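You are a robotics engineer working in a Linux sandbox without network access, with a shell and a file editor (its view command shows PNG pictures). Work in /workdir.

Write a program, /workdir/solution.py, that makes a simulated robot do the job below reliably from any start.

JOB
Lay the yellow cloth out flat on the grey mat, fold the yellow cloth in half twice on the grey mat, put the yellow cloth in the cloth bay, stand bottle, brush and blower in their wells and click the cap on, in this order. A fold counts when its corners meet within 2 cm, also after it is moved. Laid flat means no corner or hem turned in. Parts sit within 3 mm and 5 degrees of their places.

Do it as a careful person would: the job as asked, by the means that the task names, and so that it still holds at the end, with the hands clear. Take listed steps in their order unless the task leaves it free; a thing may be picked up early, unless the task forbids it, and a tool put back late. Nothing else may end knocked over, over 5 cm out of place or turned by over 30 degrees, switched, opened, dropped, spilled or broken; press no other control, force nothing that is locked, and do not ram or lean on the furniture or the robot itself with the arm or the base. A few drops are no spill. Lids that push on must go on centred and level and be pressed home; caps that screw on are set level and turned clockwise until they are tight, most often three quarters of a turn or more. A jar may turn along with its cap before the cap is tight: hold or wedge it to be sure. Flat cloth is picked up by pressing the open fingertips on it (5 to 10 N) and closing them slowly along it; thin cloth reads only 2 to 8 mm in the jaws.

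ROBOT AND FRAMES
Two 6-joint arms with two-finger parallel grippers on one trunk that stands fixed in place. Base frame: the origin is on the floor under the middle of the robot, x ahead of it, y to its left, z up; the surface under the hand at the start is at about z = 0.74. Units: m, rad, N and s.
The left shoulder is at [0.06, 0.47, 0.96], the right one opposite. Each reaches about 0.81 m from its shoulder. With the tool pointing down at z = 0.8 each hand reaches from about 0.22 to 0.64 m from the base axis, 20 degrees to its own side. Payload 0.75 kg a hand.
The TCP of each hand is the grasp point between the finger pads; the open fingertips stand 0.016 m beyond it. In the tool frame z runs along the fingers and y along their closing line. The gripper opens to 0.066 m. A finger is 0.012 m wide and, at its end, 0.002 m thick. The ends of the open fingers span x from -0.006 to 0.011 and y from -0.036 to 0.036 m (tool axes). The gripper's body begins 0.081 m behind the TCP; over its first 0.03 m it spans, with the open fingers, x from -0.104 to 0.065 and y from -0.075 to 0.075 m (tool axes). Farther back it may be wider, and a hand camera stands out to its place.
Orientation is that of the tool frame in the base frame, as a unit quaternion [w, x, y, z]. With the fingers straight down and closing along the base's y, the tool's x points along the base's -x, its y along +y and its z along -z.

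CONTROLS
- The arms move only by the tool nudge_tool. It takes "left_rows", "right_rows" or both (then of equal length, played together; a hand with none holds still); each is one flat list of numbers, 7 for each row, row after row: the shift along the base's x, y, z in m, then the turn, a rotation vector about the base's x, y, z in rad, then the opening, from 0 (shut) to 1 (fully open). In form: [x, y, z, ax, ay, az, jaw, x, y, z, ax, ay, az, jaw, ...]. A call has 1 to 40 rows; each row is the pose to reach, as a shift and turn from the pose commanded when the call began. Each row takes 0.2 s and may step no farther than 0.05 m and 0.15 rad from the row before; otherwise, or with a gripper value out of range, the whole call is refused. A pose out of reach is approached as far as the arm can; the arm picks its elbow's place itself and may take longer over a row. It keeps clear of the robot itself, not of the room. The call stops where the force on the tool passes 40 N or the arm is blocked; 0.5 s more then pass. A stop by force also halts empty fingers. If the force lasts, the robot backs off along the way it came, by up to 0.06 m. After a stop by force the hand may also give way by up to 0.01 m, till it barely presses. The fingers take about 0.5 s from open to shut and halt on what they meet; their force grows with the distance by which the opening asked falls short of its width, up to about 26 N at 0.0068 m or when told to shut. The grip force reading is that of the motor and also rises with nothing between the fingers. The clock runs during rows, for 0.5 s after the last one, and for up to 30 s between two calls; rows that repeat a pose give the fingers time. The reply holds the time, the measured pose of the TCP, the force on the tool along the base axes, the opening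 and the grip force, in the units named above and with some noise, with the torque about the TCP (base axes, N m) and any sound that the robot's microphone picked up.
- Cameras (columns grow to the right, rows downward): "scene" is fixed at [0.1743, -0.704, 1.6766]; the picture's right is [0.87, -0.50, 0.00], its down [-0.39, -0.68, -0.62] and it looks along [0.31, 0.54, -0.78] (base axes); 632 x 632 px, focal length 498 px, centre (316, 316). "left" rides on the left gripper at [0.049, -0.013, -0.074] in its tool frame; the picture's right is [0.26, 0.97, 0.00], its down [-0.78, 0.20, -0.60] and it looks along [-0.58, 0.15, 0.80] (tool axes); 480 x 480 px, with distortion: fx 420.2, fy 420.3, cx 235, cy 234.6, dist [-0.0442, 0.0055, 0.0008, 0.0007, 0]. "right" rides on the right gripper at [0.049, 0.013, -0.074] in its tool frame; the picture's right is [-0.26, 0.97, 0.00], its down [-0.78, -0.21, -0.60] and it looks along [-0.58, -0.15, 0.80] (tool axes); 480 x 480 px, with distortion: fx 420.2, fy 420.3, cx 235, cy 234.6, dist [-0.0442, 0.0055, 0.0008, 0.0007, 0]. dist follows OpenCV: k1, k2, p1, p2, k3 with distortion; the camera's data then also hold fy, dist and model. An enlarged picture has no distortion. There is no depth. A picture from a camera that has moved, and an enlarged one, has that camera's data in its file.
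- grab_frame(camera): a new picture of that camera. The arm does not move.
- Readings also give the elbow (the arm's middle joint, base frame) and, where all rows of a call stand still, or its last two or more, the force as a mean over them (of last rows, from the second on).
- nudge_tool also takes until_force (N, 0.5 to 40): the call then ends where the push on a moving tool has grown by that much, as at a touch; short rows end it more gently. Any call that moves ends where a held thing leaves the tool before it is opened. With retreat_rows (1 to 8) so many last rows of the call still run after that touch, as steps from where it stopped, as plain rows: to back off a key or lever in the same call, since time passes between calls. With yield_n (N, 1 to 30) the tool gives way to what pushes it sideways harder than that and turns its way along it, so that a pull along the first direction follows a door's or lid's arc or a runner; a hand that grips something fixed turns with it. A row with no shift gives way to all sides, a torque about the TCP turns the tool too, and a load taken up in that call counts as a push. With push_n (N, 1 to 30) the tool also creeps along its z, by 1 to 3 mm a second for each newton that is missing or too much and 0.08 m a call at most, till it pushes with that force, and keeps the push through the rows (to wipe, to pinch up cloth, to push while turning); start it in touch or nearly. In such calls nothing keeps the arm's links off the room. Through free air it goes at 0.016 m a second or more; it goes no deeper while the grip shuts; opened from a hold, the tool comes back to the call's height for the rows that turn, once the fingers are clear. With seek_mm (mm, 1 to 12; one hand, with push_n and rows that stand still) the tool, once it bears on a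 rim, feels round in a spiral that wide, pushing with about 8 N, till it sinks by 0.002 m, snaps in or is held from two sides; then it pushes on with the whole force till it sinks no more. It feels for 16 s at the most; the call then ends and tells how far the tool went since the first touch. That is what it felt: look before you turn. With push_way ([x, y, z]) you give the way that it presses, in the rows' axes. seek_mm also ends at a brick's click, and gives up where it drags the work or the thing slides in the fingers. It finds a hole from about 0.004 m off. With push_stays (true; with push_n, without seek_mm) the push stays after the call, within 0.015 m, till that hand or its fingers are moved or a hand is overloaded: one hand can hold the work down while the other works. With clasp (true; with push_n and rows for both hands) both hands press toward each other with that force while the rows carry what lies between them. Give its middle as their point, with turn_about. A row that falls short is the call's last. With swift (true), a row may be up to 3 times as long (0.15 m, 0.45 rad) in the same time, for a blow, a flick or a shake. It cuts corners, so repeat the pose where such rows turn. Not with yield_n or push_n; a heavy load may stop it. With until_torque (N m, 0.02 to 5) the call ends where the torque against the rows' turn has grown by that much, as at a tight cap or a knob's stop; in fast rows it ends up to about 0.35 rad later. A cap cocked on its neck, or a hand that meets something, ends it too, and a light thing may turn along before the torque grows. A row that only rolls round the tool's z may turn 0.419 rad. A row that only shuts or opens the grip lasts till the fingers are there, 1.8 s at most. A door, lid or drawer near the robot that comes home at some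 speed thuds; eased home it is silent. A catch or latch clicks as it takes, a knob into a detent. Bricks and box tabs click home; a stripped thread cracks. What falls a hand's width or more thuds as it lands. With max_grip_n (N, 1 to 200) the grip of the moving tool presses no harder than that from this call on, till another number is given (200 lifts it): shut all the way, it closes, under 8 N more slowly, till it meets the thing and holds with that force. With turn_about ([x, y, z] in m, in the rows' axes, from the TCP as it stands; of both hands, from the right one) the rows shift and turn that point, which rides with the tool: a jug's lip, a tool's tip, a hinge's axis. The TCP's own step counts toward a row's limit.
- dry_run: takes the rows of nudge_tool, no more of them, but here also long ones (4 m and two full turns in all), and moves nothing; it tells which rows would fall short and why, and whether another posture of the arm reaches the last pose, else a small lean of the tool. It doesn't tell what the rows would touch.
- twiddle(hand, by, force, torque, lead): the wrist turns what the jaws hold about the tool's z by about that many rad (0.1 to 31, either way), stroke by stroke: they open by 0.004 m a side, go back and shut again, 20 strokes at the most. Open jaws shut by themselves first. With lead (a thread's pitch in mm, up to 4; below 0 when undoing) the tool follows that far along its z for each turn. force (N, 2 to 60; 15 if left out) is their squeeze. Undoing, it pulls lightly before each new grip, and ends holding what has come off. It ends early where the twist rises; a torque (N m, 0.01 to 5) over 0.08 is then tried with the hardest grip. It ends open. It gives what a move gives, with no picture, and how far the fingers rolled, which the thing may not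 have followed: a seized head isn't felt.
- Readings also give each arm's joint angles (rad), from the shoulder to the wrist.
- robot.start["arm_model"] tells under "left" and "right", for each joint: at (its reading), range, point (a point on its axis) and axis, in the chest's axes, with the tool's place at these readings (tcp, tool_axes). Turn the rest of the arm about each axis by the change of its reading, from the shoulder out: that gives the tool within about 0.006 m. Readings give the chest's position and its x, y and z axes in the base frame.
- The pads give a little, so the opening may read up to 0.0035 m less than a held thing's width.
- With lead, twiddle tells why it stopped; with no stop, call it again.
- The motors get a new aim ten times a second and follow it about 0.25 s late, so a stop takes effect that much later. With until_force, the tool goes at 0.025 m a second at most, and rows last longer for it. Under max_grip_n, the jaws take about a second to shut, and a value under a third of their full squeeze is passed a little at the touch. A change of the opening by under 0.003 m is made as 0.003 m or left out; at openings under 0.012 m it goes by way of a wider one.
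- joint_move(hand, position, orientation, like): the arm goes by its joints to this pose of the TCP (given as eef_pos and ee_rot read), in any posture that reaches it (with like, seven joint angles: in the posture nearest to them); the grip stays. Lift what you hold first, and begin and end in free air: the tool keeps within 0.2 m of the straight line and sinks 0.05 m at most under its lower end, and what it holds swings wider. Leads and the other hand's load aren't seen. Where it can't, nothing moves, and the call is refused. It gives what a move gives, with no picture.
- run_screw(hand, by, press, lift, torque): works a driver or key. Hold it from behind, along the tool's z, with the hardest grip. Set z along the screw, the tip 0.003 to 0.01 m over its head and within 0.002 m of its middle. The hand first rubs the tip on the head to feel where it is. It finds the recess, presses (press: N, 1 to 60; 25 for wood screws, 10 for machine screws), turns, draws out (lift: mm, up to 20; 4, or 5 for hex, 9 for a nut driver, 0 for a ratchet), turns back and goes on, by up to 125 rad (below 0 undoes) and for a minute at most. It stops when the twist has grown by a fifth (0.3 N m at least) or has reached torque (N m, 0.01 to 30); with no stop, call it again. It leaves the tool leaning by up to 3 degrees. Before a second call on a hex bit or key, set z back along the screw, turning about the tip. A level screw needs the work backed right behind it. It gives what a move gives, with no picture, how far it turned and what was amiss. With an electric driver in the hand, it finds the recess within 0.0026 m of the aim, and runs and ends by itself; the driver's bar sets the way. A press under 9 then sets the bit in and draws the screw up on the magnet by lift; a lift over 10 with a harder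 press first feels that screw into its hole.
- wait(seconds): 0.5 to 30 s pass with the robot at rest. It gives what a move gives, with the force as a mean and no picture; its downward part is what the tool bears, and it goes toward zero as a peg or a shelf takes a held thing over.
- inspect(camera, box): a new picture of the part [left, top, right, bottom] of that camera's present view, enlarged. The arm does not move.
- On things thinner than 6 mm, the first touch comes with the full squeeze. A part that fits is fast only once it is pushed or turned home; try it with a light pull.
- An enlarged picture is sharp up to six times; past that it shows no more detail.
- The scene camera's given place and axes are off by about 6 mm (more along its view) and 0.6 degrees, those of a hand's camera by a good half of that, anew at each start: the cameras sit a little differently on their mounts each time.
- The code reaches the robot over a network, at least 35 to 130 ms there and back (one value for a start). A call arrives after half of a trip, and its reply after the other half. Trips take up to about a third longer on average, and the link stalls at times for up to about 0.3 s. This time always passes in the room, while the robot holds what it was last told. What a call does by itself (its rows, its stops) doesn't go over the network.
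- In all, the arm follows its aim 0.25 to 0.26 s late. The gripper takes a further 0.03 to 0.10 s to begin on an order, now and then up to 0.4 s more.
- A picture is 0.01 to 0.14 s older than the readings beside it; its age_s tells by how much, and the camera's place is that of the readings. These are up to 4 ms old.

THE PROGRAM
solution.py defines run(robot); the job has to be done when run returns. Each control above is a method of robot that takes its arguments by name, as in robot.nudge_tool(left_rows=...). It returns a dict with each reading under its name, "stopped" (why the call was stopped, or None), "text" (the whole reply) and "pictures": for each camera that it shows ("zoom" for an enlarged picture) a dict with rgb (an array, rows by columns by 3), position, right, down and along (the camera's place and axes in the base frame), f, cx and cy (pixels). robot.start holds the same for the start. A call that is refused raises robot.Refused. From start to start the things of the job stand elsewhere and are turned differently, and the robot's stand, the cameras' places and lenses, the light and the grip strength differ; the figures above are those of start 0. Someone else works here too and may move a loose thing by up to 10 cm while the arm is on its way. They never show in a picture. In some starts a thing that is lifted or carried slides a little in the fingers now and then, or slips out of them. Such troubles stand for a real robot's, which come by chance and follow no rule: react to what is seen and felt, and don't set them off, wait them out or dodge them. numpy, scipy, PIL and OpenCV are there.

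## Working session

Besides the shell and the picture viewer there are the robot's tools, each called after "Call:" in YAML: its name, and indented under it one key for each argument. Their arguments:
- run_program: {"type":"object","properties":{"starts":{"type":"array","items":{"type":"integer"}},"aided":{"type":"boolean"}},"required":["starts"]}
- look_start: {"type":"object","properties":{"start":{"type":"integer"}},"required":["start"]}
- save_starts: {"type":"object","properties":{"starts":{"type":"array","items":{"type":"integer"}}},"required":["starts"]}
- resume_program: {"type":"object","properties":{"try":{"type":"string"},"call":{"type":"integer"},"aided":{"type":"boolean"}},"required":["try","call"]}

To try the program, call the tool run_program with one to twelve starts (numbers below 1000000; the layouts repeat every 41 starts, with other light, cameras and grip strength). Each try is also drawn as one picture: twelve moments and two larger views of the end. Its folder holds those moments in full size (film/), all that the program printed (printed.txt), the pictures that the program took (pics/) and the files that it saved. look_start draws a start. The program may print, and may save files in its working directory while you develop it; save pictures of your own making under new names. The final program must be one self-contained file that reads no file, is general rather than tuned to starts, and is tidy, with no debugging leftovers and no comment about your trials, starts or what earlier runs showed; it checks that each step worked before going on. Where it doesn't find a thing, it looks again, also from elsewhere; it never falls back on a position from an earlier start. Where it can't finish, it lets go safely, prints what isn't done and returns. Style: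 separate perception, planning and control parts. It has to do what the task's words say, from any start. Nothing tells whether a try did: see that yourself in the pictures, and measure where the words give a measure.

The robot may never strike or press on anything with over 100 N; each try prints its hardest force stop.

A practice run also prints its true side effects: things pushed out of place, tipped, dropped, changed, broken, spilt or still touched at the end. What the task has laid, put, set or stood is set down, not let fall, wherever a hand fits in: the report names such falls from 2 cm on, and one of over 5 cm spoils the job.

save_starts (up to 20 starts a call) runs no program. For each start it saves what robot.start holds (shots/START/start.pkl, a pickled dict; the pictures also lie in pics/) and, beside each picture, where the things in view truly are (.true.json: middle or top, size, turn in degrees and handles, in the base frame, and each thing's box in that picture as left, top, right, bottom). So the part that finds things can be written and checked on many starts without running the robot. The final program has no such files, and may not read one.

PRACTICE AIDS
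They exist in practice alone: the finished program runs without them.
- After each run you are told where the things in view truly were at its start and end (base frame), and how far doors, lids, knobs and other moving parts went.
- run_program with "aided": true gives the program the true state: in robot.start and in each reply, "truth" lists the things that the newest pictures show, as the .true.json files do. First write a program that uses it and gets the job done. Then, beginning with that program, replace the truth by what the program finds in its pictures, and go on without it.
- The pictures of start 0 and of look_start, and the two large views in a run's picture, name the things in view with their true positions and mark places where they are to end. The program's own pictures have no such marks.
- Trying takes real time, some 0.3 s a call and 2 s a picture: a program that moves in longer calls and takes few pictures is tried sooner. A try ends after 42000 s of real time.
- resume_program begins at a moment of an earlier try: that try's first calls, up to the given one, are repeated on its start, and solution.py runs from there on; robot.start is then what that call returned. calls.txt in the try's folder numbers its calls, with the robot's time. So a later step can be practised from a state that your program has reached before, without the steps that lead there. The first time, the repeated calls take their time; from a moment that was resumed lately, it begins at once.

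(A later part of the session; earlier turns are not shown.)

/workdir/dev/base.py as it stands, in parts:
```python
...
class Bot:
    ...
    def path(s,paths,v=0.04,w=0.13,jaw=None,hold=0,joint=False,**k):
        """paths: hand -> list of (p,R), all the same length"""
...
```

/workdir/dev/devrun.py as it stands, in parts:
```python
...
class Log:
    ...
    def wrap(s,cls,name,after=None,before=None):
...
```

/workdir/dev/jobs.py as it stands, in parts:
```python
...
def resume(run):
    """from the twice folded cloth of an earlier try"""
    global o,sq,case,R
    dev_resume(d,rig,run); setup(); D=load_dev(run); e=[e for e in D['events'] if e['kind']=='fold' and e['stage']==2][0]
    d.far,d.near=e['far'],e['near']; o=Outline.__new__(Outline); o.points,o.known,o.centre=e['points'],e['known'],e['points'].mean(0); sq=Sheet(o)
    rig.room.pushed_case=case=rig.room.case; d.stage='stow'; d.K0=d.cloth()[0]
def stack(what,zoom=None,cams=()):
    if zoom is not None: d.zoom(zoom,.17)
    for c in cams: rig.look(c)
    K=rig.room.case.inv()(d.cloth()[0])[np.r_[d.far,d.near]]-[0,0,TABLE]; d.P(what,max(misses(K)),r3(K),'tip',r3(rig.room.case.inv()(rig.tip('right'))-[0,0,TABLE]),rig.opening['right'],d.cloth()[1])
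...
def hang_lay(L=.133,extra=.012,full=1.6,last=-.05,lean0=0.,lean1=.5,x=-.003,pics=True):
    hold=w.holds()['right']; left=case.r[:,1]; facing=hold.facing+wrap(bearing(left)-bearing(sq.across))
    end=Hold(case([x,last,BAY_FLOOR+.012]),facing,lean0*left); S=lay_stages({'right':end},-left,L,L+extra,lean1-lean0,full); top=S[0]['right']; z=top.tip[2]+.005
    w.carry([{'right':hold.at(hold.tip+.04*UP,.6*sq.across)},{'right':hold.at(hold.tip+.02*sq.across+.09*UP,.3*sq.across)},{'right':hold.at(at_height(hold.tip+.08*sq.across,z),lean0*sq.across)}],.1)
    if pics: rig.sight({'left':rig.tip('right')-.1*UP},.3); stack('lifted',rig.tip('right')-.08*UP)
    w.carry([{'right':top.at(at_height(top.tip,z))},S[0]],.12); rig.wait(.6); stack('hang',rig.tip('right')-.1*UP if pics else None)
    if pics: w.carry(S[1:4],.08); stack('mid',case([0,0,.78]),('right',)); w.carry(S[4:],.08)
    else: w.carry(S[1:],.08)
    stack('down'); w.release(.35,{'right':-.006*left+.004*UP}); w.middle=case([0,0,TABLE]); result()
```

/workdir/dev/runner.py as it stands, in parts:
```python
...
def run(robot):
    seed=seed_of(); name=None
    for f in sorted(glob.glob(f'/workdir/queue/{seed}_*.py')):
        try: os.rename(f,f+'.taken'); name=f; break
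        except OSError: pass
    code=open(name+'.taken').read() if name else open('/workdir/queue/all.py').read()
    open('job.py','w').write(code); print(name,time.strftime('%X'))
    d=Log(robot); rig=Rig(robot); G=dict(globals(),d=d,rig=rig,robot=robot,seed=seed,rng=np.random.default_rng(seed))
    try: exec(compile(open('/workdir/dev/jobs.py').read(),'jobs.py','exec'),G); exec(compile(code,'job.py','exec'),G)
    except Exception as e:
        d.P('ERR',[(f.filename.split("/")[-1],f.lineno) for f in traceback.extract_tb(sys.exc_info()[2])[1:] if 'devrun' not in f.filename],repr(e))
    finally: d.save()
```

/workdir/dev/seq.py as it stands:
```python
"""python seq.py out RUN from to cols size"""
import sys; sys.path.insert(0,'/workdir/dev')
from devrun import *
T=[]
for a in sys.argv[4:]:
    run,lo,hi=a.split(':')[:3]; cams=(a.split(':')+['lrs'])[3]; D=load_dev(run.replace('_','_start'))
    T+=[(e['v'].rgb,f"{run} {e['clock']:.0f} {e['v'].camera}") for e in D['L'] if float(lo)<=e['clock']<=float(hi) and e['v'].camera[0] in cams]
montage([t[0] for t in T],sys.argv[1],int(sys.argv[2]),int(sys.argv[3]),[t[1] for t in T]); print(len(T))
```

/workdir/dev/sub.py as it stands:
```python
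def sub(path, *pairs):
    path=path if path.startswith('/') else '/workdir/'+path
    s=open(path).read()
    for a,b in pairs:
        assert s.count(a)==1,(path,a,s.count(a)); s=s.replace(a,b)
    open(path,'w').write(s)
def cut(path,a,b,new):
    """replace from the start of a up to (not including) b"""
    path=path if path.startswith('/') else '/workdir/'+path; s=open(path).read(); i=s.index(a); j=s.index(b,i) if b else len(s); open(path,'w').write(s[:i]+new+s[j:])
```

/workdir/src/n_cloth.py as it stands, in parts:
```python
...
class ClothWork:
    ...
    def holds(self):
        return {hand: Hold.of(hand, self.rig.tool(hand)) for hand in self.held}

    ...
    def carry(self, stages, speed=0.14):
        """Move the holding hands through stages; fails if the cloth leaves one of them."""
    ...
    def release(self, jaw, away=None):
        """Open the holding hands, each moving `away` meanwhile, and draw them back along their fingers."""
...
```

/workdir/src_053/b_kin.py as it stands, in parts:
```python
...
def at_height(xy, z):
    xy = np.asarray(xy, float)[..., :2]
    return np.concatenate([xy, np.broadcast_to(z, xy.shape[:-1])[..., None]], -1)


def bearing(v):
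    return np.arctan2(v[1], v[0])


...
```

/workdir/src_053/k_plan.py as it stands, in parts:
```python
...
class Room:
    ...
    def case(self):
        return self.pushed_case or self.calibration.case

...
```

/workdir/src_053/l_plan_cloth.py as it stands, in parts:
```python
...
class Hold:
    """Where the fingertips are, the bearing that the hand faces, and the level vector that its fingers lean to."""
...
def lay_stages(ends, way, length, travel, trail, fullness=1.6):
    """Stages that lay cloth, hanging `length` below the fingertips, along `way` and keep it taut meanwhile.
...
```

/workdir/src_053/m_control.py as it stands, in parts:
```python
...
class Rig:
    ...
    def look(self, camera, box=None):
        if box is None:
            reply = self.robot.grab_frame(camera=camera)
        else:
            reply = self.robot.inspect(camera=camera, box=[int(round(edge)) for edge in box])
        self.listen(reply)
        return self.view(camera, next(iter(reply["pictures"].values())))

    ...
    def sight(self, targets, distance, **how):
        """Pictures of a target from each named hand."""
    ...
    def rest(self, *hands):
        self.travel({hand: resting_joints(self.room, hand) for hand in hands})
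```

```bash
cd /workdir; cat src/m_control.py; cat src/q_job.py
```

```text
# ======================================================================================================
# Control: moving the arms and taking pictures
# ======================================================================================================
class Rig:
    """The robot. It follows paths of joint readings, with each joint's aim led by its sag and friction."""
    ROW_TIME, ROW_SHIFT, ROW_TURN, CALL_ROWS = 0.2, 0.048, 0.145, 40

    def __init__(self, robot):
        self.robot = robot
        self.calibration = self.room = None
        self.slack = {hand: np.zeros(6) for hand in HANDS}  # where each aim lies within its joint's friction, -1 to 1
        self.load = {hand: None for hand in HANDS}
        self.sounds = []
        self.read(robot.start)
        self.jaw = {hand: float(np.clip(self.opening[hand] / JAW_SPAN, 0, 1)) for hand in HANDS}

    def read(self, reply):
        self.reply, self.clock = reply, reply["clock"]
        self.listen(reply)
        self.joints = {hand: np.array(reply[hand + "_joint angles"])[[0, 1, 3, 4, 5, 6]]
                       * [SIDE[hand], 1, 1, SIDE[hand], 1, SIDE[hand]] for hand in HANDS}
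        self.opening = {hand: reply[hand + "_opening"] for hand in HANDS}
        self.force = {hand: np.array(reply.get(hand + "_mean force", reply[hand + "_wrist_force"])) for hand in HANDS}

    def listen(self, reply):
        if reply.get("heard"):
            self.sounds.append(str(reply["heard"]))

    def arm(self, hand):
        return self.calibration.arm[hand] if self.calibration else ArmModel(hand, np.zeros(18))

    def tool(self, hand):
        return self.arm(hand).tool(self.joints[hand])

    def tip(self, hand):
        return self.tool(hand)(TIP)

    def view(self, camera, picture):
        view = View(camera, picture, self.joints, self.opening)
        if self.calibration:
            view.pose = self.calibration.camera_pose(view)
        return view

    def look(self, camera, box=None):
        if box is None:
            reply = self.robot.grab_frame(camera=camera)
        else:
            reply = self.robot.inspect(camera=camera, box=[int(round(edge)) for edge in box])
        self.listen(reply)
        return self.view(camera, next(iter(reply["pictures"].values())))

    def magnify(self, view, point):
        """An enlarged picture of a point that the camera's last picture shows."""
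        middle = np.clip(view.project(point), 40, view.size - 41)
        return self.look(view.camera, [*(middle - 40), *(middle + 40)])

    def wait(self, seconds):
        self.read(self.robot.wait(seconds=seconds))

    def aim(self, hand, q):
        sag, friction = servo_lead(hand, q)
        return q + sag + 0.9 * friction * self.slack[hand]

    def timed(self, paths, speed):
        """The paths at one point a row, eased in and out."""
        costs = []
        for hand, path in paths.items():
            poses = [forward(hand, q) for q in path]
            gaps = np.array([a.gap(b) for a, b in zip(poses, poses[1:])])
            costs += [gaps[:, 0] / speed, gaps[:, 1] / min(0.65, 8 * speed), np.abs(np.diff(path, axis=0)).max(1) / 0.9]
        clock = np.r_[0, np.cumsum(np.max(costs, 0) / self.ROW_TIME + 1e-6)]
        ramp = 2.5 if speed > 0.06 else 1.0
        for count in range(1, 2000):
            pace = np.minimum(1, np.minimum(np.arange(count) + 1, count - np.arange(count)) / ramp)
            if pace.sum() >= clock[-1]:
                break
        places = np.interp(np.cumsum(pace) / pace.sum() * clock[-1], clock, np.arange(len(clock)))
        return {hand: resample(path, places) for hand, path in paths.items()}

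    def play(self, tracks, jaws=None, **options):
        """Send the hands through joint readings, one a row. `jaws`: an opening for each row, by hand."""
        count = len(next(iter(tracks.values())))
        aims = {}
        for hand, track in tracks.items():
            last = self.joints[hand]
            aims[hand] = [np.r_[self.aim(hand, last), self.jaw[hand]]]
            for q, jaw in zip(track, (jaws or {}).get(hand, [self.jaw[hand]] * count)):
                self.slack[hand] = np.clip(self.slack[hand] + (q - last) / 0.0012, -1, 1)
                aims[hand].append(np.r_[self.aim(hand, q), jaw])
                last = q
        places = [0.0]
        for k in range(count):
            gaps = np.array([forward(hand, rows[k]).gap(forward(hand, rows[k + 1])) for hand, rows in aims.items()])
            pieces = int((gaps / [self.ROW_SHIFT, self.ROW_TURN]).max()) + 1
            places += list(k + np.arange(1, pieces + 1) / pieces)
        aims = {hand: resample(rows, places) for hand, rows in aims.items()}
        for first in range(0, len(places) - 1, self.CALL_ROWS):
            rows = {}
            for hand, part in aims.items():
                origin = forward(hand, part[first])
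                rows[hand] = [(pose.p - origin.p, rot_log(pose.r @ origin.r.T), row[6])
                              for row in part[first + 1:first + 1 + self.CALL_ROWS] for pose in [forward(hand, row)]]
            if self.send(rows, **options):
                break
        return self.reply["stopped"]

    def send(self, rows, **options):
        """One call with rows of (shift, turn, opening) by hand. Gives why it was stopped, or None."""
        flat = {hand + "_rows": [float(v) for shift, turn, jaw in part for v in (*shift, *turn, np.clip(jaw, 0, 1))]
                for hand, part in rows.items()}
        self.read(self.robot.nudge_tool(**flat, **options))
        for hand, part in rows.items():
            self.jaw[hand] = float(part[-1][2])
        return self.reply["stopped"]

    def follow(self, paths, speed=0.2, hold=0, jaws=None, **options):
        """Follow paths together; `jaws` are openings taken up on the way."""
        tracks = {hand: np.vstack([track] + [track[-1]] * hold) for hand, track in self.timed(stretch_paths(paths), speed).items()}
        rows = {hand: [jaw] * len(tracks[hand]) for hand, jaw in (jaws or {}).items()}
        return self.play(tracks, rows, **options)

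    def glide(self, poses, speed=0.15, **options):
        """Move along straight lines. `poses`: for each hand a list of the same length."""
        last, counts = {hand: self.tool(hand) for hand in poses}, []
        for stage in zip(*poses.values()):
            counts.append(max(steps_between(last[hand], pose) for hand, pose in zip(poses, stage)))
            last = dict(zip(poses, stage))
        paths = {hand: straight_path(self.arm(hand), self.joints[hand], way, counts) for hand, way in poses.items()}
        if any(path is None for path in paths.values()):
            raise Failed("a pose is out of reach")
        return self.follow(paths, speed, **options)

    def shift(self, shifts, speed, jaws=None):
        """Shift each hand by the first of its shifts that it can reach; failing that, as far as the arm gets."""
        poses = {hand: next(([pose] for by in options for pose in [self.tool(hand).shifted(by)]
                             if straight_path(self.arm(hand), self.joints[hand], [pose]) is not None), None)
                 for hand, options in shifts.items()}
        try:
            if None not in poses.values():
                return self.glide(poses, speed, jaws=jaws)
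        except Failed:
            pass
        return self.send({hand: [(t * options[0], LEVEL, (jaws or self.jaw)[hand]) for t in np.linspace(0.2, 1, 5)]
                          for hand, options in shifts.items()})

    def withdraw(self, hands, by=0.055):
        """Draw the hands back along their fingers, and towards their shoulders if reach demands it."""
        self.shift({hand: [by * (share * unit(at_height(SHOULDER[hand] - tool.p, 0)) - tool.r[:, 2]) for share in np.arange(0, 1.6, 0.2)]
                    for hand in hands for tool in [self.tool(hand)]}, 0.08)

    def route(self, goals):
        """Stages of paths to the goals: both hands at once if they pass each other, else one after the other."""
        choices = [tee(free_paths(self.room, hand, self.joints[hand], goal, self.opening[hand], self.load[hand]), 1)[0]
                   for hand, goal in goals.items()]
        least = min(0.02, self.room.arms_apart(self.joints) - 0.003, self.room.arms_apart({**self.joints, **goals}) - 0.003)
        for count in (1, None):
            for paths in product(*(islice(copy(choice), count) for choice in choices)):
                paths = dict(zip(goals, paths))
                for groups in ([list(goals)], [[hand] for hand in goals], [[hand] for hand in reversed(goals)]):
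                    joints, stages, gap = dict(self.joints), [], np.inf
                    for group in groups:
                        stages.append(stretch_paths({hand: paths[hand] for hand in group}))
                        for step in zip(*stages[-1].values()):
                            joints.update(zip(group, step))
                            gap = min(gap, self.room.arms_apart(joints))
                    if gap >= least:
                        return stages
        return None

    def travel(self, goals, speed=0.22, jaws=None, **options):
        """Go to joint readings by a free way, if need be by way of the resting poses."""
        if not goals:
            return
        stages = self.route(goals)
        for hand in goals:
            detour = None if stages else self.route({hand: resting_joints(self.room, hand)})
            if detour:
                self.follow(detour[0], speed)
                stages = self.route(goals)
        if not stages:
            raise Failed("the arms have no free way")
        for stage in stages:
            if self.follow(stage, speed, jaws={hand: jaw for hand, jaw in (jaws or {}).items() if hand in stage}, **options):
                raise Failed("an arm was stopped on its way: " + self.reply["stopped"])

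    def settle(self, poses, within=0.001, tries=4):
        """Correct the hands' poses in free air until they are there."""
        for _ in range(tries):
            goals = {hand: self.arm(hand).joints(pose, self.joints[hand]) for hand, pose in poses.items()
                     if np.dot(self.tool(hand).gap(pose), [1, 0.06]) > within}
            goals = {hand: np.array([q, q]) for hand, q in goals.items() if q is not None}
            if not goals:
                break
            self.play(goals)

    def grip(self, jaws, rows=1, **options):
        """Bring the jaws to these openings, evenly over so many rows, with the arms still."""
        return self.send({hand: [(np.zeros(3), np.zeros(3), value) for value in np.linspace(self.jaw[hand], jaw, rows + 1)[1:]]
                          for hand, jaw in jaws.items()}, **options)

    def sight(self, targets, distance, **how):
        """Pictures of a target from each named hand."""
        goals = {}
        for hand, target in targets.items():
            others = {**self.joints, **goals} if goals or len(targets) == 1 else None
            goal = plan_view(self.room, hand, target, distance, others, load=self.load[hand], **how)
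            if goal is not None:
                goals[hand] = goal
        return self.look_from(goals)

    def look_from(self, goals):
        """Take the hands to these joint readings, and a picture from each."""
        self.travel(goals, hold=1, jaws={hand: 1.0 for hand in goals if self.load[hand] is None})
        return [self.learn(hand) for hand in goals]

    def learn(self, hand):
        """A picture from a hand. As long as the case is untouched, it also improves the calibration."""
        view = self.look(hand)
        if self.room.pushed_case is None:
            self.calibration.add(view)
        return view

    def rest(self, *hands):
        self.travel({hand: resting_joints(self.room, hand) for hand in hands})
# ======================================================================================================
# The job
# ======================================================================================================
class Job:
    """The steps in their order. Each begins with a look at what the one before has left."""
    CLOTH_TIME = 1500  # s; after that the cloth is given up
    REFOLD_TIME = 1000  # s; after that a doubtful fold is let stand

    def __init__(self, robot):
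        self.rig = Rig(robot)
        self.cloth = self.parts = None
        self.stage = 0  # of the cloth: 0 not folded, 1 folded once, 2 folded twice, 3 brought to the bay
        self.doubts = []
        self.undone = ["lay the cloth flat, fold it twice and put it in the bay"] + [
            f"stand the {name} in its well" for name in WELLS] + ["click the cap on"]

    def check_fold(self, outline, deep, what):
        """Fails unless the cloth has the outline of an even fold; late in the job, a fair one will do."""
        excess = Sheet(outline).excess(deep, STRIP_WIDTH)
        if excess > (0.018 if self.rig.clock < self.REFOLD_TIME else 0.06):
            self.stage = 0
            raise Failed(f"{what} is uneven")
        self.doubts += [f"{what} may be uneven"] * bool(excess > 0.018)

    def advance_cloth(self):
        """The cloth's next step. Gives whether it is seen folded in the bay."""
        cloth, room = self.cloth, self.rig.room
        if self.stage == 0:
            self.doubts = []
            cloth.fold_first(cloth.spread(self.CLOTH_TIME))
        elif self.stage == 1:
            outline = cloth.outline(distance=0.38)
            self.check_fold(outline, CLOTH_SIDE - 0.003, "the first fold")
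            cloth.fold_second(outline)
        elif self.stage == 2:
            self.parts.find_case()
            outline = cloth.outline(distance=0.3)
            self.check_fold(outline, STRIP_WIDTH + 0.002, "the second fold")
            cloth.stow(outline)
        else:
            self.parts.find_case()
            outline = cloth.outline(["right"], 0.3, BAY_FLOOR + 0.004)
            reach = np.abs(room.case.inv()(outline.points[outline.known])[:, :2]).max()
            if reach < BAY_HALF + 0.006 and Sheet(outline).excess(STRIP_WIDTH + 0.002, STRIP_WIDTH) < 0.03:
                return True
            self.stage = 0
            cloth.take_back(outline)
            raise Failed("it did not lie well in the bay")
        self.stage += 1
        return False

    def pack_cloth(self):
        """A step that fails is tried again; cloth that is not as that step needs it is spread anew."""
        failures = 0
        while True:
            try:
                if self.advance_cloth():
                    break
                failures = 0
            except Failed as trouble:
                print("the cloth:", trouble)
                self.cloth.put_down()
                failures += 1
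                if self.rig.clock > self.CLOTH_TIME or failures > 8:
                    raise
                self.stage = self.stage if failures < 4 else 0
        self.rig.room.bay_filled = True

    def do(self):
        self.parts = PartWork(self.rig, survey(self.rig))
        self.cloth = ClothWork(self.rig)
        self.parts.clear_the_way()
        self.pack_cloth()
        self.undone.pop(0)
        for name in PROFILES:
            self.parts.seat(name)
            self.undone.pop(0)

    def stand_clear(self):
        """Set down what is still held, and take the hands away."""
        for step in ([self.cloth.put_down, lambda: self.rig.rest(*HANDS)] if self.cloth else []):
            try:
                step()
            except (Failed, self.rig.robot.Refused) as trouble:
                print("standing clear:", trouble)


def run(robot):
    job = Job(robot)
    try:
        job.do()
    except (Failed, robot.Refused) as trouble:
        print("Stopped:", trouble)
    job.stand_clear()
    print("; ".join(["Not done: " + ", ".join(job.undone) if job.undone else "Done"] + job.doubts))
```

```bash
cd /workdir; cat dev/devrun.py | cut -c1-260; sed -n 253,302p src/n_cloth.py
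```

```text
"""logging harness around src"""
import sys,time,traceback; sys.path.insert(0,'/workdir/dev')
from exp import *
import lib
class Log:
    def __init__(s,robot):
        s.robot=robot; s.truth={}; s.L=[]; s.t0=time.time(); s.f=open('log.txt','w'); s.g=open('trace.txt','w'); s.clock=0; s.n=0; s.stage='start'; s.rig=None; s.events=[]
        s.note(robot.start)
        for n in ('nudge_tool','wait','grab_frame','inspect'):
            def wrapf(f):
                def g(**k):
                    r=f(**k); s.n+=1; s.note(r); s.trace(k,r); return r
                return g
            setattr(robot,n,wrapf(getattr(robot,n)))
        look=Rig.look
        def look2(rig,cam,box=None):
            v=look(rig,cam,box); s.L.append(dict(v=v,stage=s.stage,n=s.n,clock=s.clock,truth=dict(s.truth))); return v
        Rig.look=look2
    def note(s,r):
        s.clock=r.get('clock',s.clock)
        for t in r.get('truth') or []: s.truth[t['name']]=t
        if r.get('stopped'): s.p('STOP',r['stopped'])
        for k in r:
            if 'sound' in k or 'hear' in k: s.p('SOUND',k,r[k])
        if any(x in r.get('text','') for x in ('click','thud','sound','heard')): s.p('TEXT',[l for l in r['text'].split('\n') if any(x in l for x in ('click','thud','sound','heard'))],[k for k in r if not k.startswith(('left','right'))])
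    def trace(s,k,r):
        if 'left_wrist_force' in r: print(s.n,'%.1f'%s.clock,{a:(len(b)//7 if a.endswith('rows') else b) for a,b in k.items()},*[(h[0],r3(r[h+'_eef_pos']),[round(x) for x in r[h+'_wrist_force']],r[h+'_opening']) for h in HANDS],r.get('stopped') or '',file=s.g,
    def p(s,*a): print('[%d %.0f]'%(s.n,s.clock),' '.join(map(str,a)).replace('np.float64','').replace('np.True_','True').replace('np.False_','False'),file=s.f,flush=True)
    def P(s,*a): s.p(*a); print('[%.0f]'%s.clock,*a)
    def mine(s,p): return s.rig.calibration.case(np.array(p)-np.r_[s.bay,0])
    def cloth(s):
        t=s.truth['yellow cloth']; return s.mine(t['own_corners']),t['lies_open']
    def wrap(s,cls,name,after=None,before=None):
        f=getattr(cls,name)
        def g(self,*a,**k):
            if before: before(self,*a,**k)
            try: r=f(self,*a,**k)
            except Exception as e: s.p(name,'raised',repr(e)); raise
            if after: after(self,r,*a,**k)
            return r
        setattr(cls,name,g)
    def zoom(s,c,r=.3):
        v=s.scene; px=v.project(c); h=min(r*v.focal[0]/norm(c-v.pose.p),315); px=np.clip(px,h,631-h)
        return s.rig.look('scene',[px[0]-h,px[1]-h,px[0]+h,px[1]+h])
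    def save(s):
        out=[]
        for e in s.L:
            d=e['v'].__dict__.copy(); d['pose']=(d['pose'].p,d['pose'].r); d['read']=(d['read'].p,d['read'].r); d['rgb']=cv2.imencode('.png',d['rgb'])[1].tobytes()
            out.append({**{k:v for k,v in e.items() if k!='v'},'view':d})
        if s.rig is None: return
        cal=s.rig.calibration; lf=s.rig.room.leaflet
        pickle.dump(dict(L=out,cal=(cal.rough,cal.errors,cal.covariance),bay=getattr(s,'bay',None),events=s.events,leaflet=(lf.p,lf.r)),open('dev.pkl','wb'))
        print('real',round(time.time()-s.t0))
def load_dev(run):
    D=pickle.load(open(f'/workdir/runs/{run}/dev.pkl','rb'))
    cal=Calibration(D['cal'][0][:3],D['cal'][0][3:]); cal.adopt(D['cal'][1]); cal.covariance=D['cal'][2]; D['cal']=cal
    for e in D['L']:
        v=View.__new__(View); v.__dict__.update(e['view']); v.pose=Pose(*v.pose); v.read=Pose(*v.read); v.rgb=cv2.imdecode(np.frombuffer(v.rgb,np.uint8),1); e['v']=v
    D['mine']=lambda p: cal.case(np.array(p)-np.r_[D['bay'],0])
    return D
def dev_start(d,rig,parts=True):
    d.rig=rig; d.bay=np.array(d.truth['cloth bay']['top'][:2]); d.views=views=survey(rig); cal=rig.calibration
    d.scene=[v for v in views if v.camera=='scene'][0]; lf=rig.room.leaflet
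    d.p('doubt',[round(cal.doubt(h,cal.mat([0,.1*-SIDE[h],.78]))*1000,1) for h in HANDS],len(views),len(cal.sightings),'leaflet',r3(cal.mat.inv()(lf.p)),round(np.degrees(bearing(lf.r[:,0]))))
    if parts: true_parts(d)
def true_shape(C):
    """side lengths, skew in degrees, heights"""
    K=C[np.argsort([bearing(c-C.mean(0)) for c in C])]; D=norm((K[:2]-K[2:])[:,:2])
    return 'sides',r3(norm((K-np.roll(K,-1,0))[:,:2])),'skew %.1f'%np.degrees((D[0]-D[1])/CLOTH_SIDE/2**.5),'z',r3(K[:,2]-TABLE),'at',r3(C.mean(0)[:2])
def watch_cloth(d):
    def state(): C,o=d.cloth(); return r3(C),o
    def held(w): 
        C=d.cloth()[0]; return {h[0]:(int(norm(C-w.rig.tip(h)).argmin()),r3(norm(C-w.rig.tip(h)).min()),r3(w.rig.tip(h)),w.rig.opening[h]) for h in w.held}
    d.held=held
    def after_outline(w,o,*a,**k):
        C,op=d.cloth(); d.events.append(dict(kind='outline',stage=d.stage,n=d.n,points=o.points,known=o.known,centre=o.centre,area=o.area,C=C,open=op,tips=[(t.index,t.point,t.out,t.angles) for t in o.tips]))
        if d.stage=='spread' and o.area>.7*CLOTH_SIDE**2: d.p('outline area %.2f'%(o.area/CLOTH_SIDE**2),'open',op,*true_shape(C))
        else: d.p('outline area %.2f'%(o.area/CLOTH_SIDE**2),state(),[(round(t.score,2),int(norm(C-t.point).argmin()),r3(norm((C-t.point)[:,:2]).min())) for t in o.tips if t.score>.2])
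        if d.stage!='spread':
            sh=Sheet(o); d.p('   sheet',r3(sh.sides),'ragged',r3(sh.ragged),'blunt',r3(sh.blunt))
    d.wrap(ClothWork,'outline',after_outline)
    d.wrap(Square,'faults',lambda q,r,a:d.p('   square support %.2f skew %.1f'%(q.support,np.degrees(q.skew)),'corners',r3(q.lack[::16]),'faults',{int(k):r3(q.lack[k]) for k in r}))
    d.wrap(ClothWork,'pinch',lambda w,r,*a,**k:d.p('pinched',held(w),state()),lambda w,holds,jaws,*a,**k:d.p('pinch',{h[0]:(r3(x.tip),round(x.facing,2),round(norm(x.lean),2),jaws[h]) for h,x in holds.items()}))
    d.wrap(ClothWork,'carry',lambda w,r,*a,**k:d.p('carried',held(w),state()))
    d.wrap(ClothWork,'stretch',lambda w,r,*a,**k:d.p('stretched',r3(r),held(w)))
    d.wrap(ClothWork,'release',lambda w,r,*a,**k:d.p('released',state()))
    def laid(w,r,*a,**k): d.p('ACT spread_once',{a:round(float(b),3) for a,b in getattr(w,'v',{}).items() if np.ndim(b)==0}); w.v={}
    d.wrap(ClothWork,'spread_once',laid)
    d.wrap(ClothWork,'draw',lambda w,r,o,q,m:d.p('ACT draw',r3((m-q.pose.p)[:2])))
    d.wrap(ClothWork,'unskew',lambda w,r,o,q,s:d.p('ACT unskew %.1f'%np.degrees(s)))
    d.wrap(ClothWork,'stroke',None,lambda w,S:d.p('stroke',{h[0]:(r3(a.tip[:2]),r3(b.tip[:2]),round(norm(a.lean),2)) for h,(a,b) in S.items()}))
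    d.wrap(ClothWork,'pinch_edge',lambda w,r,*a,**k:d.p('pinched',held(w),state()),lambda w,*a:d.p('pinch edge',state()))
    d.wrap(ClothWork,'scoop',lambda w,r,h,s,k:(d.p('scooped',h,r3(w.rig.tip(h)),w.rig.opening[h],state()),w.rig.look(h)))
    def hang(rig,r,*a,**k):
        if d.work.held: d.p('hang',held(d.work),state()); d.zoom(np.mean([rig.tip(h) for h in d.work.held],0)-.1*UP,.27)
    d.wrap(Rig,'wait',hang)
def misses(C):
    D=norm(C[:,None]-C[None]); return r3(D[np.triu_indices(4,1)])

def dev_resume(d,rig,run):
    """take the calibration of an earlier try"""
    d.rig=rig
    if isinstance(run,int): cal=load_cal(run); d.bay=cal.bay; pic=pickle.load(open(f'/workdir/dev/cal_{run}.pkl','rb'))[4]; lf=None
    else: D=load_dev(run); cal=D['cal']; d.bay=D['bay']; lf=Pose(*D['leaflet'])
    rig.calibration=cal; rig.room=Room(cal)
    for h in HANDS:
        if d.robot.start[h+'_grasp_force']>5: rig.jaw[h]=0.
    if lf is not None: rig.room.leaflet,rig.room.leaflet_half=lf,LEAFLET_HALF+.02
    d.scene=rig.look('scene'); true_parts(d)
    if not isinstance(run,int): cal.grey=mat_grey([e['v'] for e in D['L'] if e['stage']=='start'][:12],cal)
def watch_parts(d):
    def true(n):
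        t=d.truth.get(FULL[n]); 
        return (d.mine(t['centre']),round(t['tilt'],1)) if t else (np.zeros(3),None)
    def err(part): c,tilt=true(part.name); return 'err',(np.round((part.middle-c)*1e4)/10).tolist(),'tilt',tilt,'seen',round(np.degrees(np.arccos(np.clip(part.axis[2],-1,1))),1)
    d.perr=err
    def case_err(w):
        t=d.truth['cloth bay']; c=d.mine(t['top']); return r3((w.room.case.p-c)[:2]),r3((c-w.calibration.case.p)[:2])
    d.wrap(PartWork,'examine',lambda w,r,n:d.p('examined',n,r3(w.calibration.case.inv()(r.middle)[:2]),*err(r)))
    d.wrap(PartWork,'search',lambda w,r,n:d.P('searched',n,*err(r)))
    d.wrap(PartWork,'pick',lambda w,r,g:d.p('picked',g.part.name,'pitch',g.pitch,'opening',w.rig.opening['right'],w.rig.reply['right_grasp_force'],'held',r3(w.held.p)))
    d.wrap(PartWork,'look_in_hand',lambda w,r,p,lifted=True:d.p('in hand' if lifted else 'gripped','case',case_err(w),(np.round(w.held.p*1e4)/10).tolist(),*err(Part(p.name,w.rig.tool('right')@w.held))))
    d.wrap(PartWork,'let_go',lambda w,r,g:d.p('let go',g.part.name,r3(w.calibration.case.inv()(w.room.parts[g.part.name].pose.p))))
    d.wrap(PartWork,'sits',lambda w,r,n,*a:d.P('sits',n,r,'true',(np.round((true(n)[0]-seat_of(w.room,n).middle)*1e4)/10).tolist(),true(n)[1]))
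    d.wrap(PartWork,'find_case',lambda w,r:d.p('case',case_err(w)))
    d.wrap(PartWork,'press_cap'); d.wrap(PartWork,'sink'); d.wrap(PartWork,'set_aside')
        tips, self.opposite = choose_pair(self.room, candidates), False
        if tips is None:
            self.turned = False
            outline = self.take_from_heap(outline)
        else:
            self.pinch_tips(tips, edge_turn(tips))
        left, right = (self.rig.tip(hand) for hand in HANDS)
        out = AHEAD * (1 if np.cross(left - right, outline.centre - right)[2] > 0 else -1)
        middle = cloth_place(self.room, -1)
        span = 0.305 - sum(0.014 if tip.square else 0.022 for tip in (tips or {}).values())
        if square is None or tips is None or self.span() < span - 0.02:
            span = self.stretch(np.array([middle[0], -0.02, 0]), out) - 0.008
            if span > 0.33:
                self.carry([self.corner_holds(np.array([middle[0], -0.02, 0]) + 0.04 * out, out, span, 0.012)])
                self.worn, self.opposite = [self.rig.tip(hand) - 0.015 * SIDE[hand] * LEFTWARD for hand in HANDS], True
                self.turned = False
                self.release(0.6)
                return
        self.turned = not self.turned
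        way = -out if self.turned else out
        self.v = dict(flip=self.turned, away=way[0] > 0, span=span, **{hand[0]: tips is not None and tips[hand].square for hand in HANDS})
        for end, travel in lay_places(self.room, way):
            ends = self.corner_holds(end, out, span - 0.006, 0.016 if self.turned else 0.006)
            if can_hold(self.room, ends):
                break
        self.lay(ends, way, 0.275 if self.turned else 0.285, travel, 0.3 * (way[0] < 0), 1.25, 0.15)
        self.worn = [end.tip + 0.01 * unit(way - SIDE[hand] * LEFTWARD) for hand, end in ends.items()]
        self.release(0.5)
        self.middle = at_height(end - 0.14 * way, TABLE)

    def stroke(self, strokes):
        """Press the shut fingertips down and slide them along."""
        rig = self.rig
        firsts, shut = {hand: first for hand, (first, _) in strokes.items()}, {hand: 0.0 for hand in strokes}
        self.approach(firsts, shut)
        self.touch(firsts, shut, 5.0)
        for _ in range(3):
            rig.glide({hand: [last.at(at_height(last.tip, rig.tip(hand)[2])).pose] for hand, (_, last) in strokes.items()},
                      0.05, push_n=5.0, push_way=[0, 0, -1])
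            if all(norm((rig.tip(hand) - last.tip)[:2]) < 0.002 for hand, (_, last) in strokes.items()):
                break
        rig.glide({hand: [rig.tool(hand).shifted(0.015 * UP), hover_over(last)] for hand, (_, last) in strokes.items()}, 0.1)

    def draw(self, outline, square, middle):
        """Draw the cloth over the mat. That pulls out its pleats, and unrolls what is turned under at its trailing end."""
        self.stroke(plan_drag(self.room, outline, square, middle))
        self.worn, self.middle = [point + middle - square.pose.p for point in self.worn], middle

    def unskew(self, outline, square, skew):
        self.stroke(plan_unskew(self.room, outline, square, skew))
```

```bash
cd /workdir; python - <<'E'
import sys; sys.path.insert(0,'dev')
from sub import sub
sub('dev/jobs.py',("if pics: rig.sight({'left':rig.tip('right')-.1*UP},.3); stack('lifted'","if pics: stack('lifted'"))
E
cat > queue/72_a.py <<'E'
resume('053_start72'); w.held={'right':0.}; stack('start')
rig.rest('left')
hang_lay()
E
```

```text
(no output)
```

Call:
resume_program:
  try: "055_start72"
  call: 293
  aided: true

```text
start 72: the program ran to its end; ended at 481 s after 19 calls; force stops 0; side effects: none; picture: runs/058_start72/film.png
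truly, at the start (base frame, m): yellow cloth middle [0.53, 0.106, 0.759], its own corners [[0.414, 0.142, 0.749], [0.47, 0.065, 0.741], [0.617, 0.018, 0.744], [0.533, 0.207, 0.744]], 22% lying open; cloth bay top [0.473, -0.52, 0.752], turned -90.0 degrees; screen cleaner bottle middle [0.308, -0.429, 0.799], turned -64.0 degrees; red vent brush middle [0.333, -0.691, 0.75], turned -29.0 degrees; black dust blower middle [0.314, -0.6, 0.798], turned -56.0 degrees; blue spray cap middle [0.324, -0.526, 0.762], turned -151.0 degrees; cleaning board middle [0.467, -0.52, 0.744], turned -90.0 degrees; blue cleaning case middle [0.502, -0.52, 0.762], turned -90.0 degrees; leaflet middle [0.759, -0.146, 0.873], turned -82.0 degrees
truly, at the end (base frame, m): yellow cloth middle [0.476, -0.533, 0.762], its own corners [[0.542, -0.503, 0.753], [0.511, -0.49, 0.753], [0.54, -0.45, 0.76], [0.551, -0.462, 0.753]], 25% lying open; grey mat top [0.485, -0.17, 0.74], turned -90.0 degrees; cloth bay top [0.473, -0.52, 0.752], turned -90.0 degrees; screen cleaner bottle middle [0.331, -0.475, 0.799], turned -65.0 degrees; red vent brush middle [0.333, -0.691, 0.75], turned -29.0 degrees; black dust blower middle [0.314, -0.6, 0.798], turned -56.0 degrees; blue spray cap middle [0.324, -0.526, 0.762], turned -151.0 degrees; cleaning board middle [0.467, -0.52, 0.744], turned -90.0 degrees; blue cleaning case middle [0.502, -0.52, 0.762], turned -90.0 degrees; white lead plug middle [0.596, -0.693, 0.752], turned 0.0 degrees; grey lead plug middle [0.583, -0.753, 0.752], turned -2.0 degrees; blue lead plug middle [0.553, -0.808, 0.752], turned -4.0 degrees; white lead middle [0.69, -0.693, 0.751]; grey lead middle [0.69, -0.753, 0.751]; lead board middle [0.69, -0.748, 0.744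], turned -90.0 degrees; blue lead middle [0.69, -0.808, 0.75]
/workdir/queue/72_a.py 05:24:54
[452] start 14 [[104, 512, 2], [106, 507, 3], [96, 509, 13], [98, 515, 8]] tip [27, 392, 10] 0.0036 0.25
[462] lifted 35 [[60, 449, 50], [62, 442, 57], [89, 460, 66], [76, 447, 60]] tip [21, 468, 178] 0.0036 0.09
[467] hang 35 [[40, 71, 57], [45, 67, 64], [61, 97, 67], [56, 78, 65]] tip [-3, 94, 188] 0.0036 0.09
[470] mid 35 [[38, 28, 15], [44, 23, 22], [61, 52, 26], [55, 34, 23]] tip [-3, 47, 148] 0.0036 0.09
[473] down 54 [[38, 30, 13], [67, 15, 13], [67, 69, 19], [78, 57, 13]] tip [-3, -51, 25] 0.0035 0.23
[481] BAY max 53 [63, 44, 755] outline [-75, -97] [85, 68] excess 10 18
[481] END 53 [[38, 30, 13], [69, 17, 13], [67, 70, 20], [78, 58, 13]] tip [-55, -39, 194] 0.066 0.25
real 379
```

```bash
cd /workdir/dev; ls ../runs/058_start72/pics; python seq.py /tmp/a.png 4 480 058_72:430:600:lrs
```

```text
338_scene.json
338_scene.png
341_zoom.json
341_zoom.png
344_zoom.json
344_zoom.png
345_zoom.json
345_zoom.png
347_zoom.json
347_zoom.png
348_right.json
348_right.png
354_right.json
354_right.png
356_right.json
356_right.png
357_zoom.json
357_zoom.png
9
```

View /tmp/a.png

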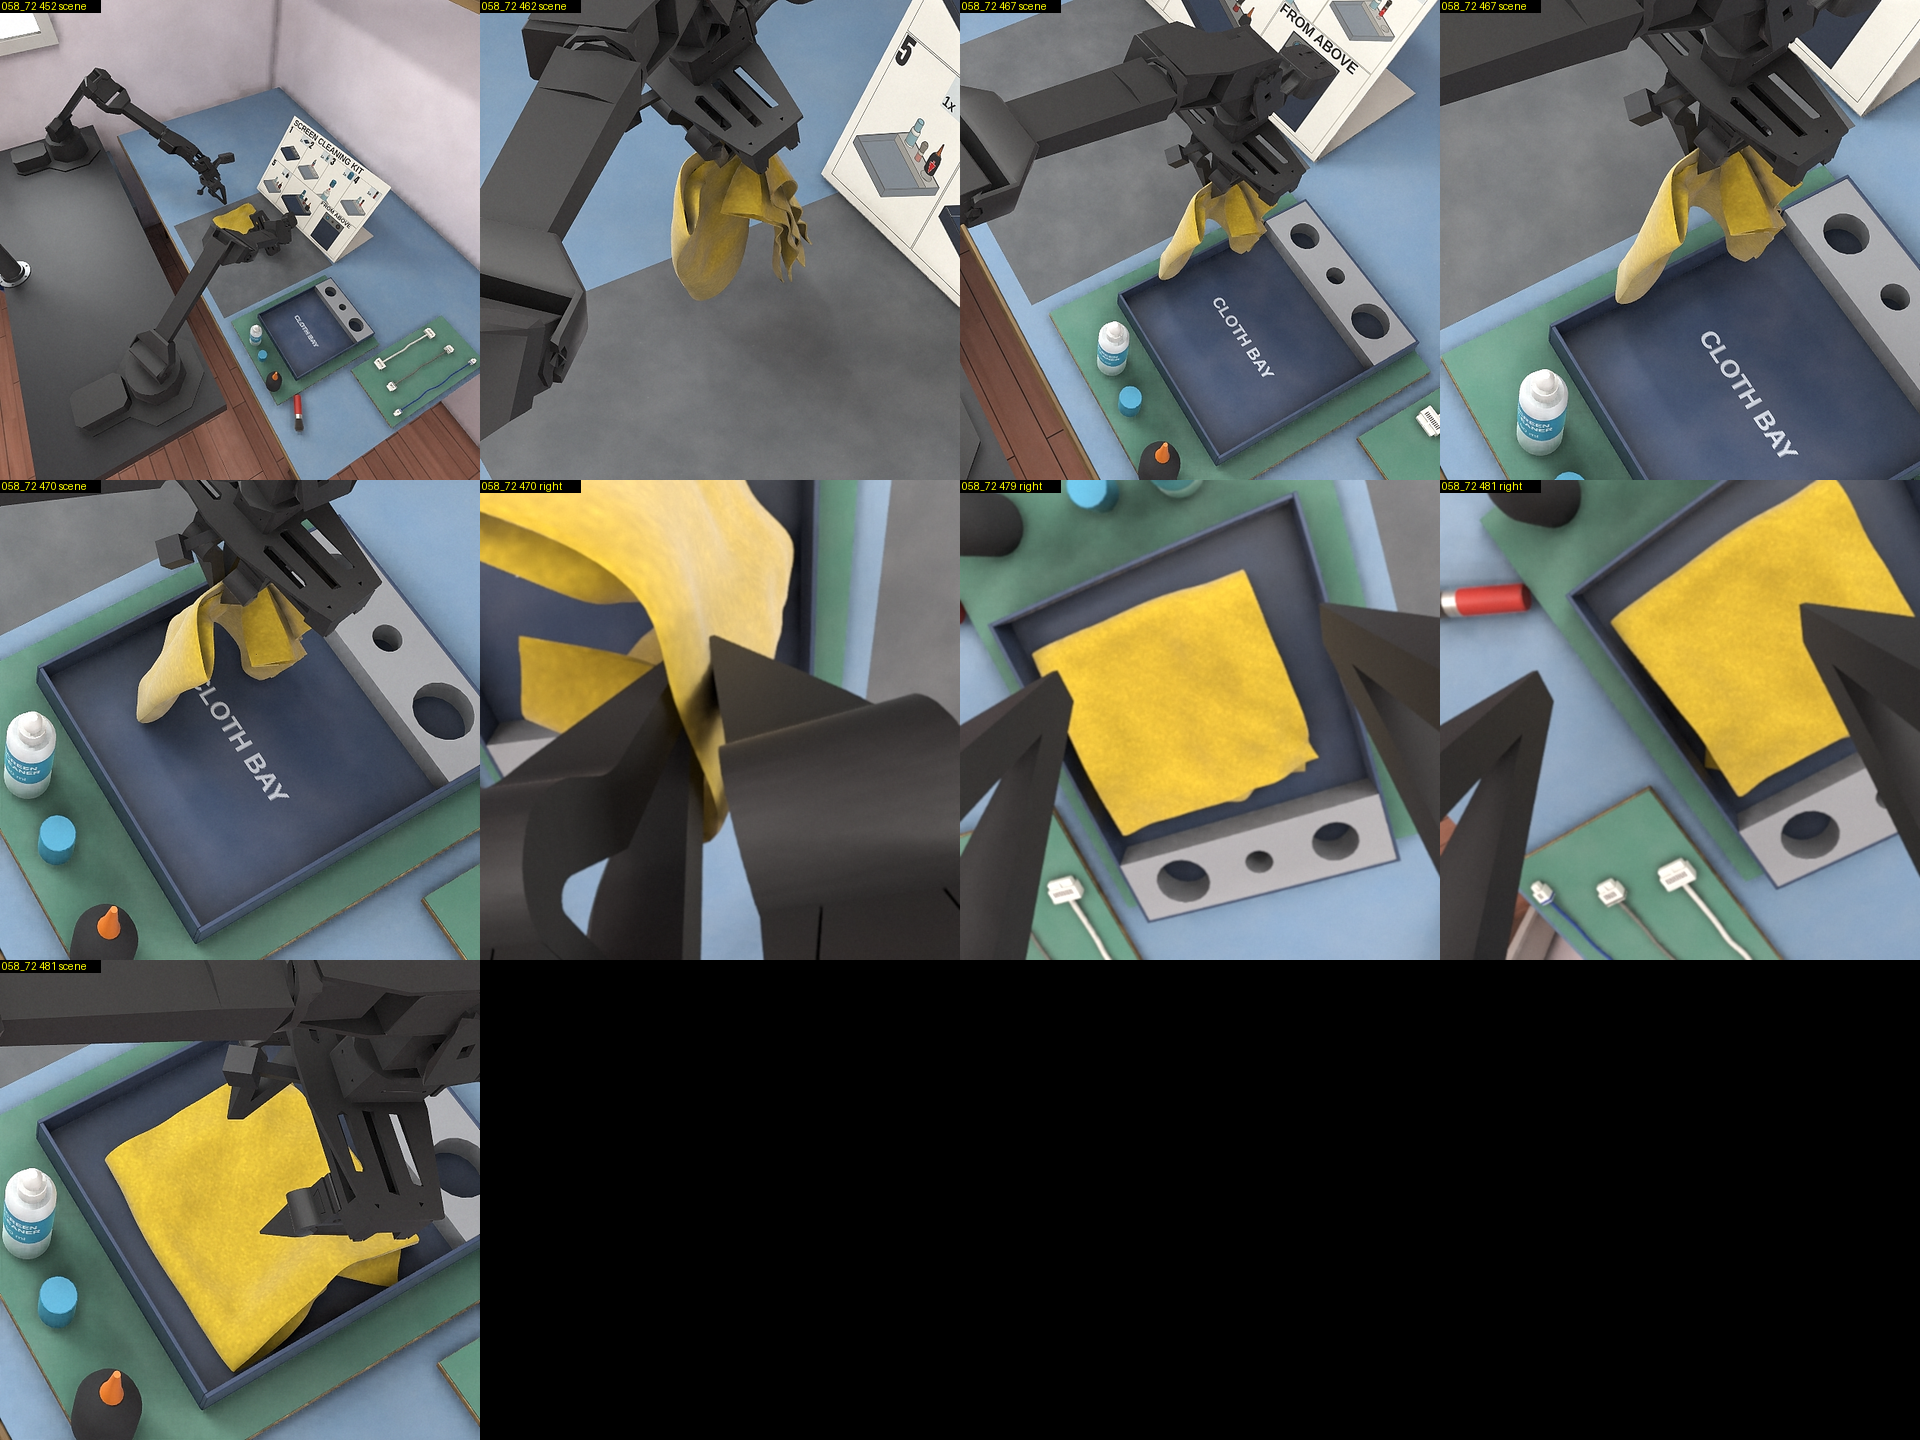

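```bash
cd /workdir; cat >> dev/jobs.py <<'E'
def over_lay(L=.133,extra=.0,full=1.6,last=.058,lean1=.5,x=-.003):
    hold=w.holds()['right']; left=case.r[:,1]; facing=hold.facing+wrap(bearing(left)-bearing(sq.across))
    end=Hold(case([x,last,BAY_FLOOR+.012]),facing); S=lay_stages({'right':end},left,L,L+extra,lean1,full); top=S[0]['right']; z=top.tip[2]+.02
    w.carry([{'right':hold.at(hold.tip+.04*UP,.6*sq.across)},{'right':hold.at(hold.tip+.09*UP-.02*sq.across,.3*sq.across)},{'right':hold.at(at_height(hold.tip-.06*sq.across,z),LEVEL)},{'right':top.at(at_height(top.tip,z))},S[0]],.15)
    stack('hang',case([0,0,.8]))
    w.carry(S[1:5],.08); stack('mid',case([0,0,.78])); w.carry(S[5:],.08)
    stack('down'); w.release(.35,{'right':.006*left+.004*UP}); rig.look('right'); stack('END',case([0,0,TABLE]))
E
cat > queue/72_a.py <<'E'
resume('053_start72'); w.held={'right':0.}
over_lay()
E
```

```text
(no output)
```

Call:
resume_program:
  try: "055_start72"
  call: 293
  aided: true

```text
start 72: the program ran to its end; ended at 468 s after 10 calls; force stops 0; side effects: none; picture: runs/059_start72/film.png
truly, at the start (base frame, m): yellow cloth middle [0.53, 0.106, 0.759], its own corners [[0.414, 0.142, 0.749], [0.47, 0.065, 0.741], [0.617, 0.018, 0.744], [0.533, 0.207, 0.744]], 22% lying open; cloth bay top [0.473, -0.52, 0.752], turned -90.0 degrees; screen cleaner bottle middle [0.308, -0.429, 0.799], turned -64.0 degrees; red vent brush middle [0.333, -0.691, 0.75], turned -29.0 degrees; black dust blower middle [0.314, -0.6, 0.798], turned -56.0 degrees; blue spray cap middle [0.324, -0.526, 0.762], turned -151.0 degrees; cleaning board middle [0.467, -0.52, 0.744], turned -90.0 degrees; blue cleaning case middle [0.502, -0.52, 0.762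], turned -90.0 degrees; leaflet middle [0.759, -0.146, 0.873], turned -82.0 degrees
truly, at the end (base frame, m): yellow cloth middle [0.477, -0.481, 0.765], its own corners [[0.555, -0.539, 0.756], [0.545, -0.548, 0.758], [0.555, -0.487, 0.753], [0.555, -0.524, 0.753]], 17% lying open; cloth bay top [0.473, -0.52, 0.752], turned -90.0 degrees; screen cleaner bottle middle [0.331, -0.475, 0.799], turned -65.0 degrees; red vent brush middle [0.333, -0.691, 0.75], turned -29.0 degrees; black dust blower middle [0.314, -0.6, 0.798], turned -56.0 degrees; blue spray cap middle [0.324, -0.526, 0.762], turned -151.0 degrees; cleaning board middle [0.467, -0.52, 0.744], turned -90.0 degrees; blue cleaning case middle [0.502, -0.52, 0.762], turned -90.0 degrees; white lead plug middle [0.596, -0.693, 0.752], turned 0.0 degrees; leaflet middle [0.759, -0.146, 0.873], turned -82.0 degrees; grey lead plug middle [0.583, -0.753, 0.752], turned -2.0 degrees; white lead middle [0.69, -0.693, 0.751]; blue lead plug middle [0.553, -0.808, 0.752], turned -4.0 degrees; lead board middle [0.69, -0.748, 0.744], turned -90.0 degrees; grey lead middle [0.69, -0.753, 0.751]; white lead plug middle [0.784, -0.693, 0.752], turned 179.0 degrees
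/workdir/queue/72_a.py 05:34:17
[460] hang 36 [[41, -96, 43], [47, -103, 51], [62, -70, 55], [58, -89, 52]] tip [-7, -79, 176] 0.0036 0.09
[462] mid 38 [[59, -44, 13], [70, -32, 13], [65, -6, 13], [71, -18, 13]] tip [-2, -7, 130] 0.0036 0.08
[465] down 62 [[72, -27, 18], [82, -19, 16], [82, 34, 13], [82, -4, 13]] tip [0, 59, 30] 0.0036 0.17
[468] END 62 [[72, -28, 18], [82, -19, 16], [82, 33, 13], [82, -4, 13]] tip [-9, 84, 77] 0.0227 0.17
real 231
```

```bash
cd /workdir/dev; python seq.py /tmp/a.png 3 480 059_72:453:600:lrs
```

```text
4
```

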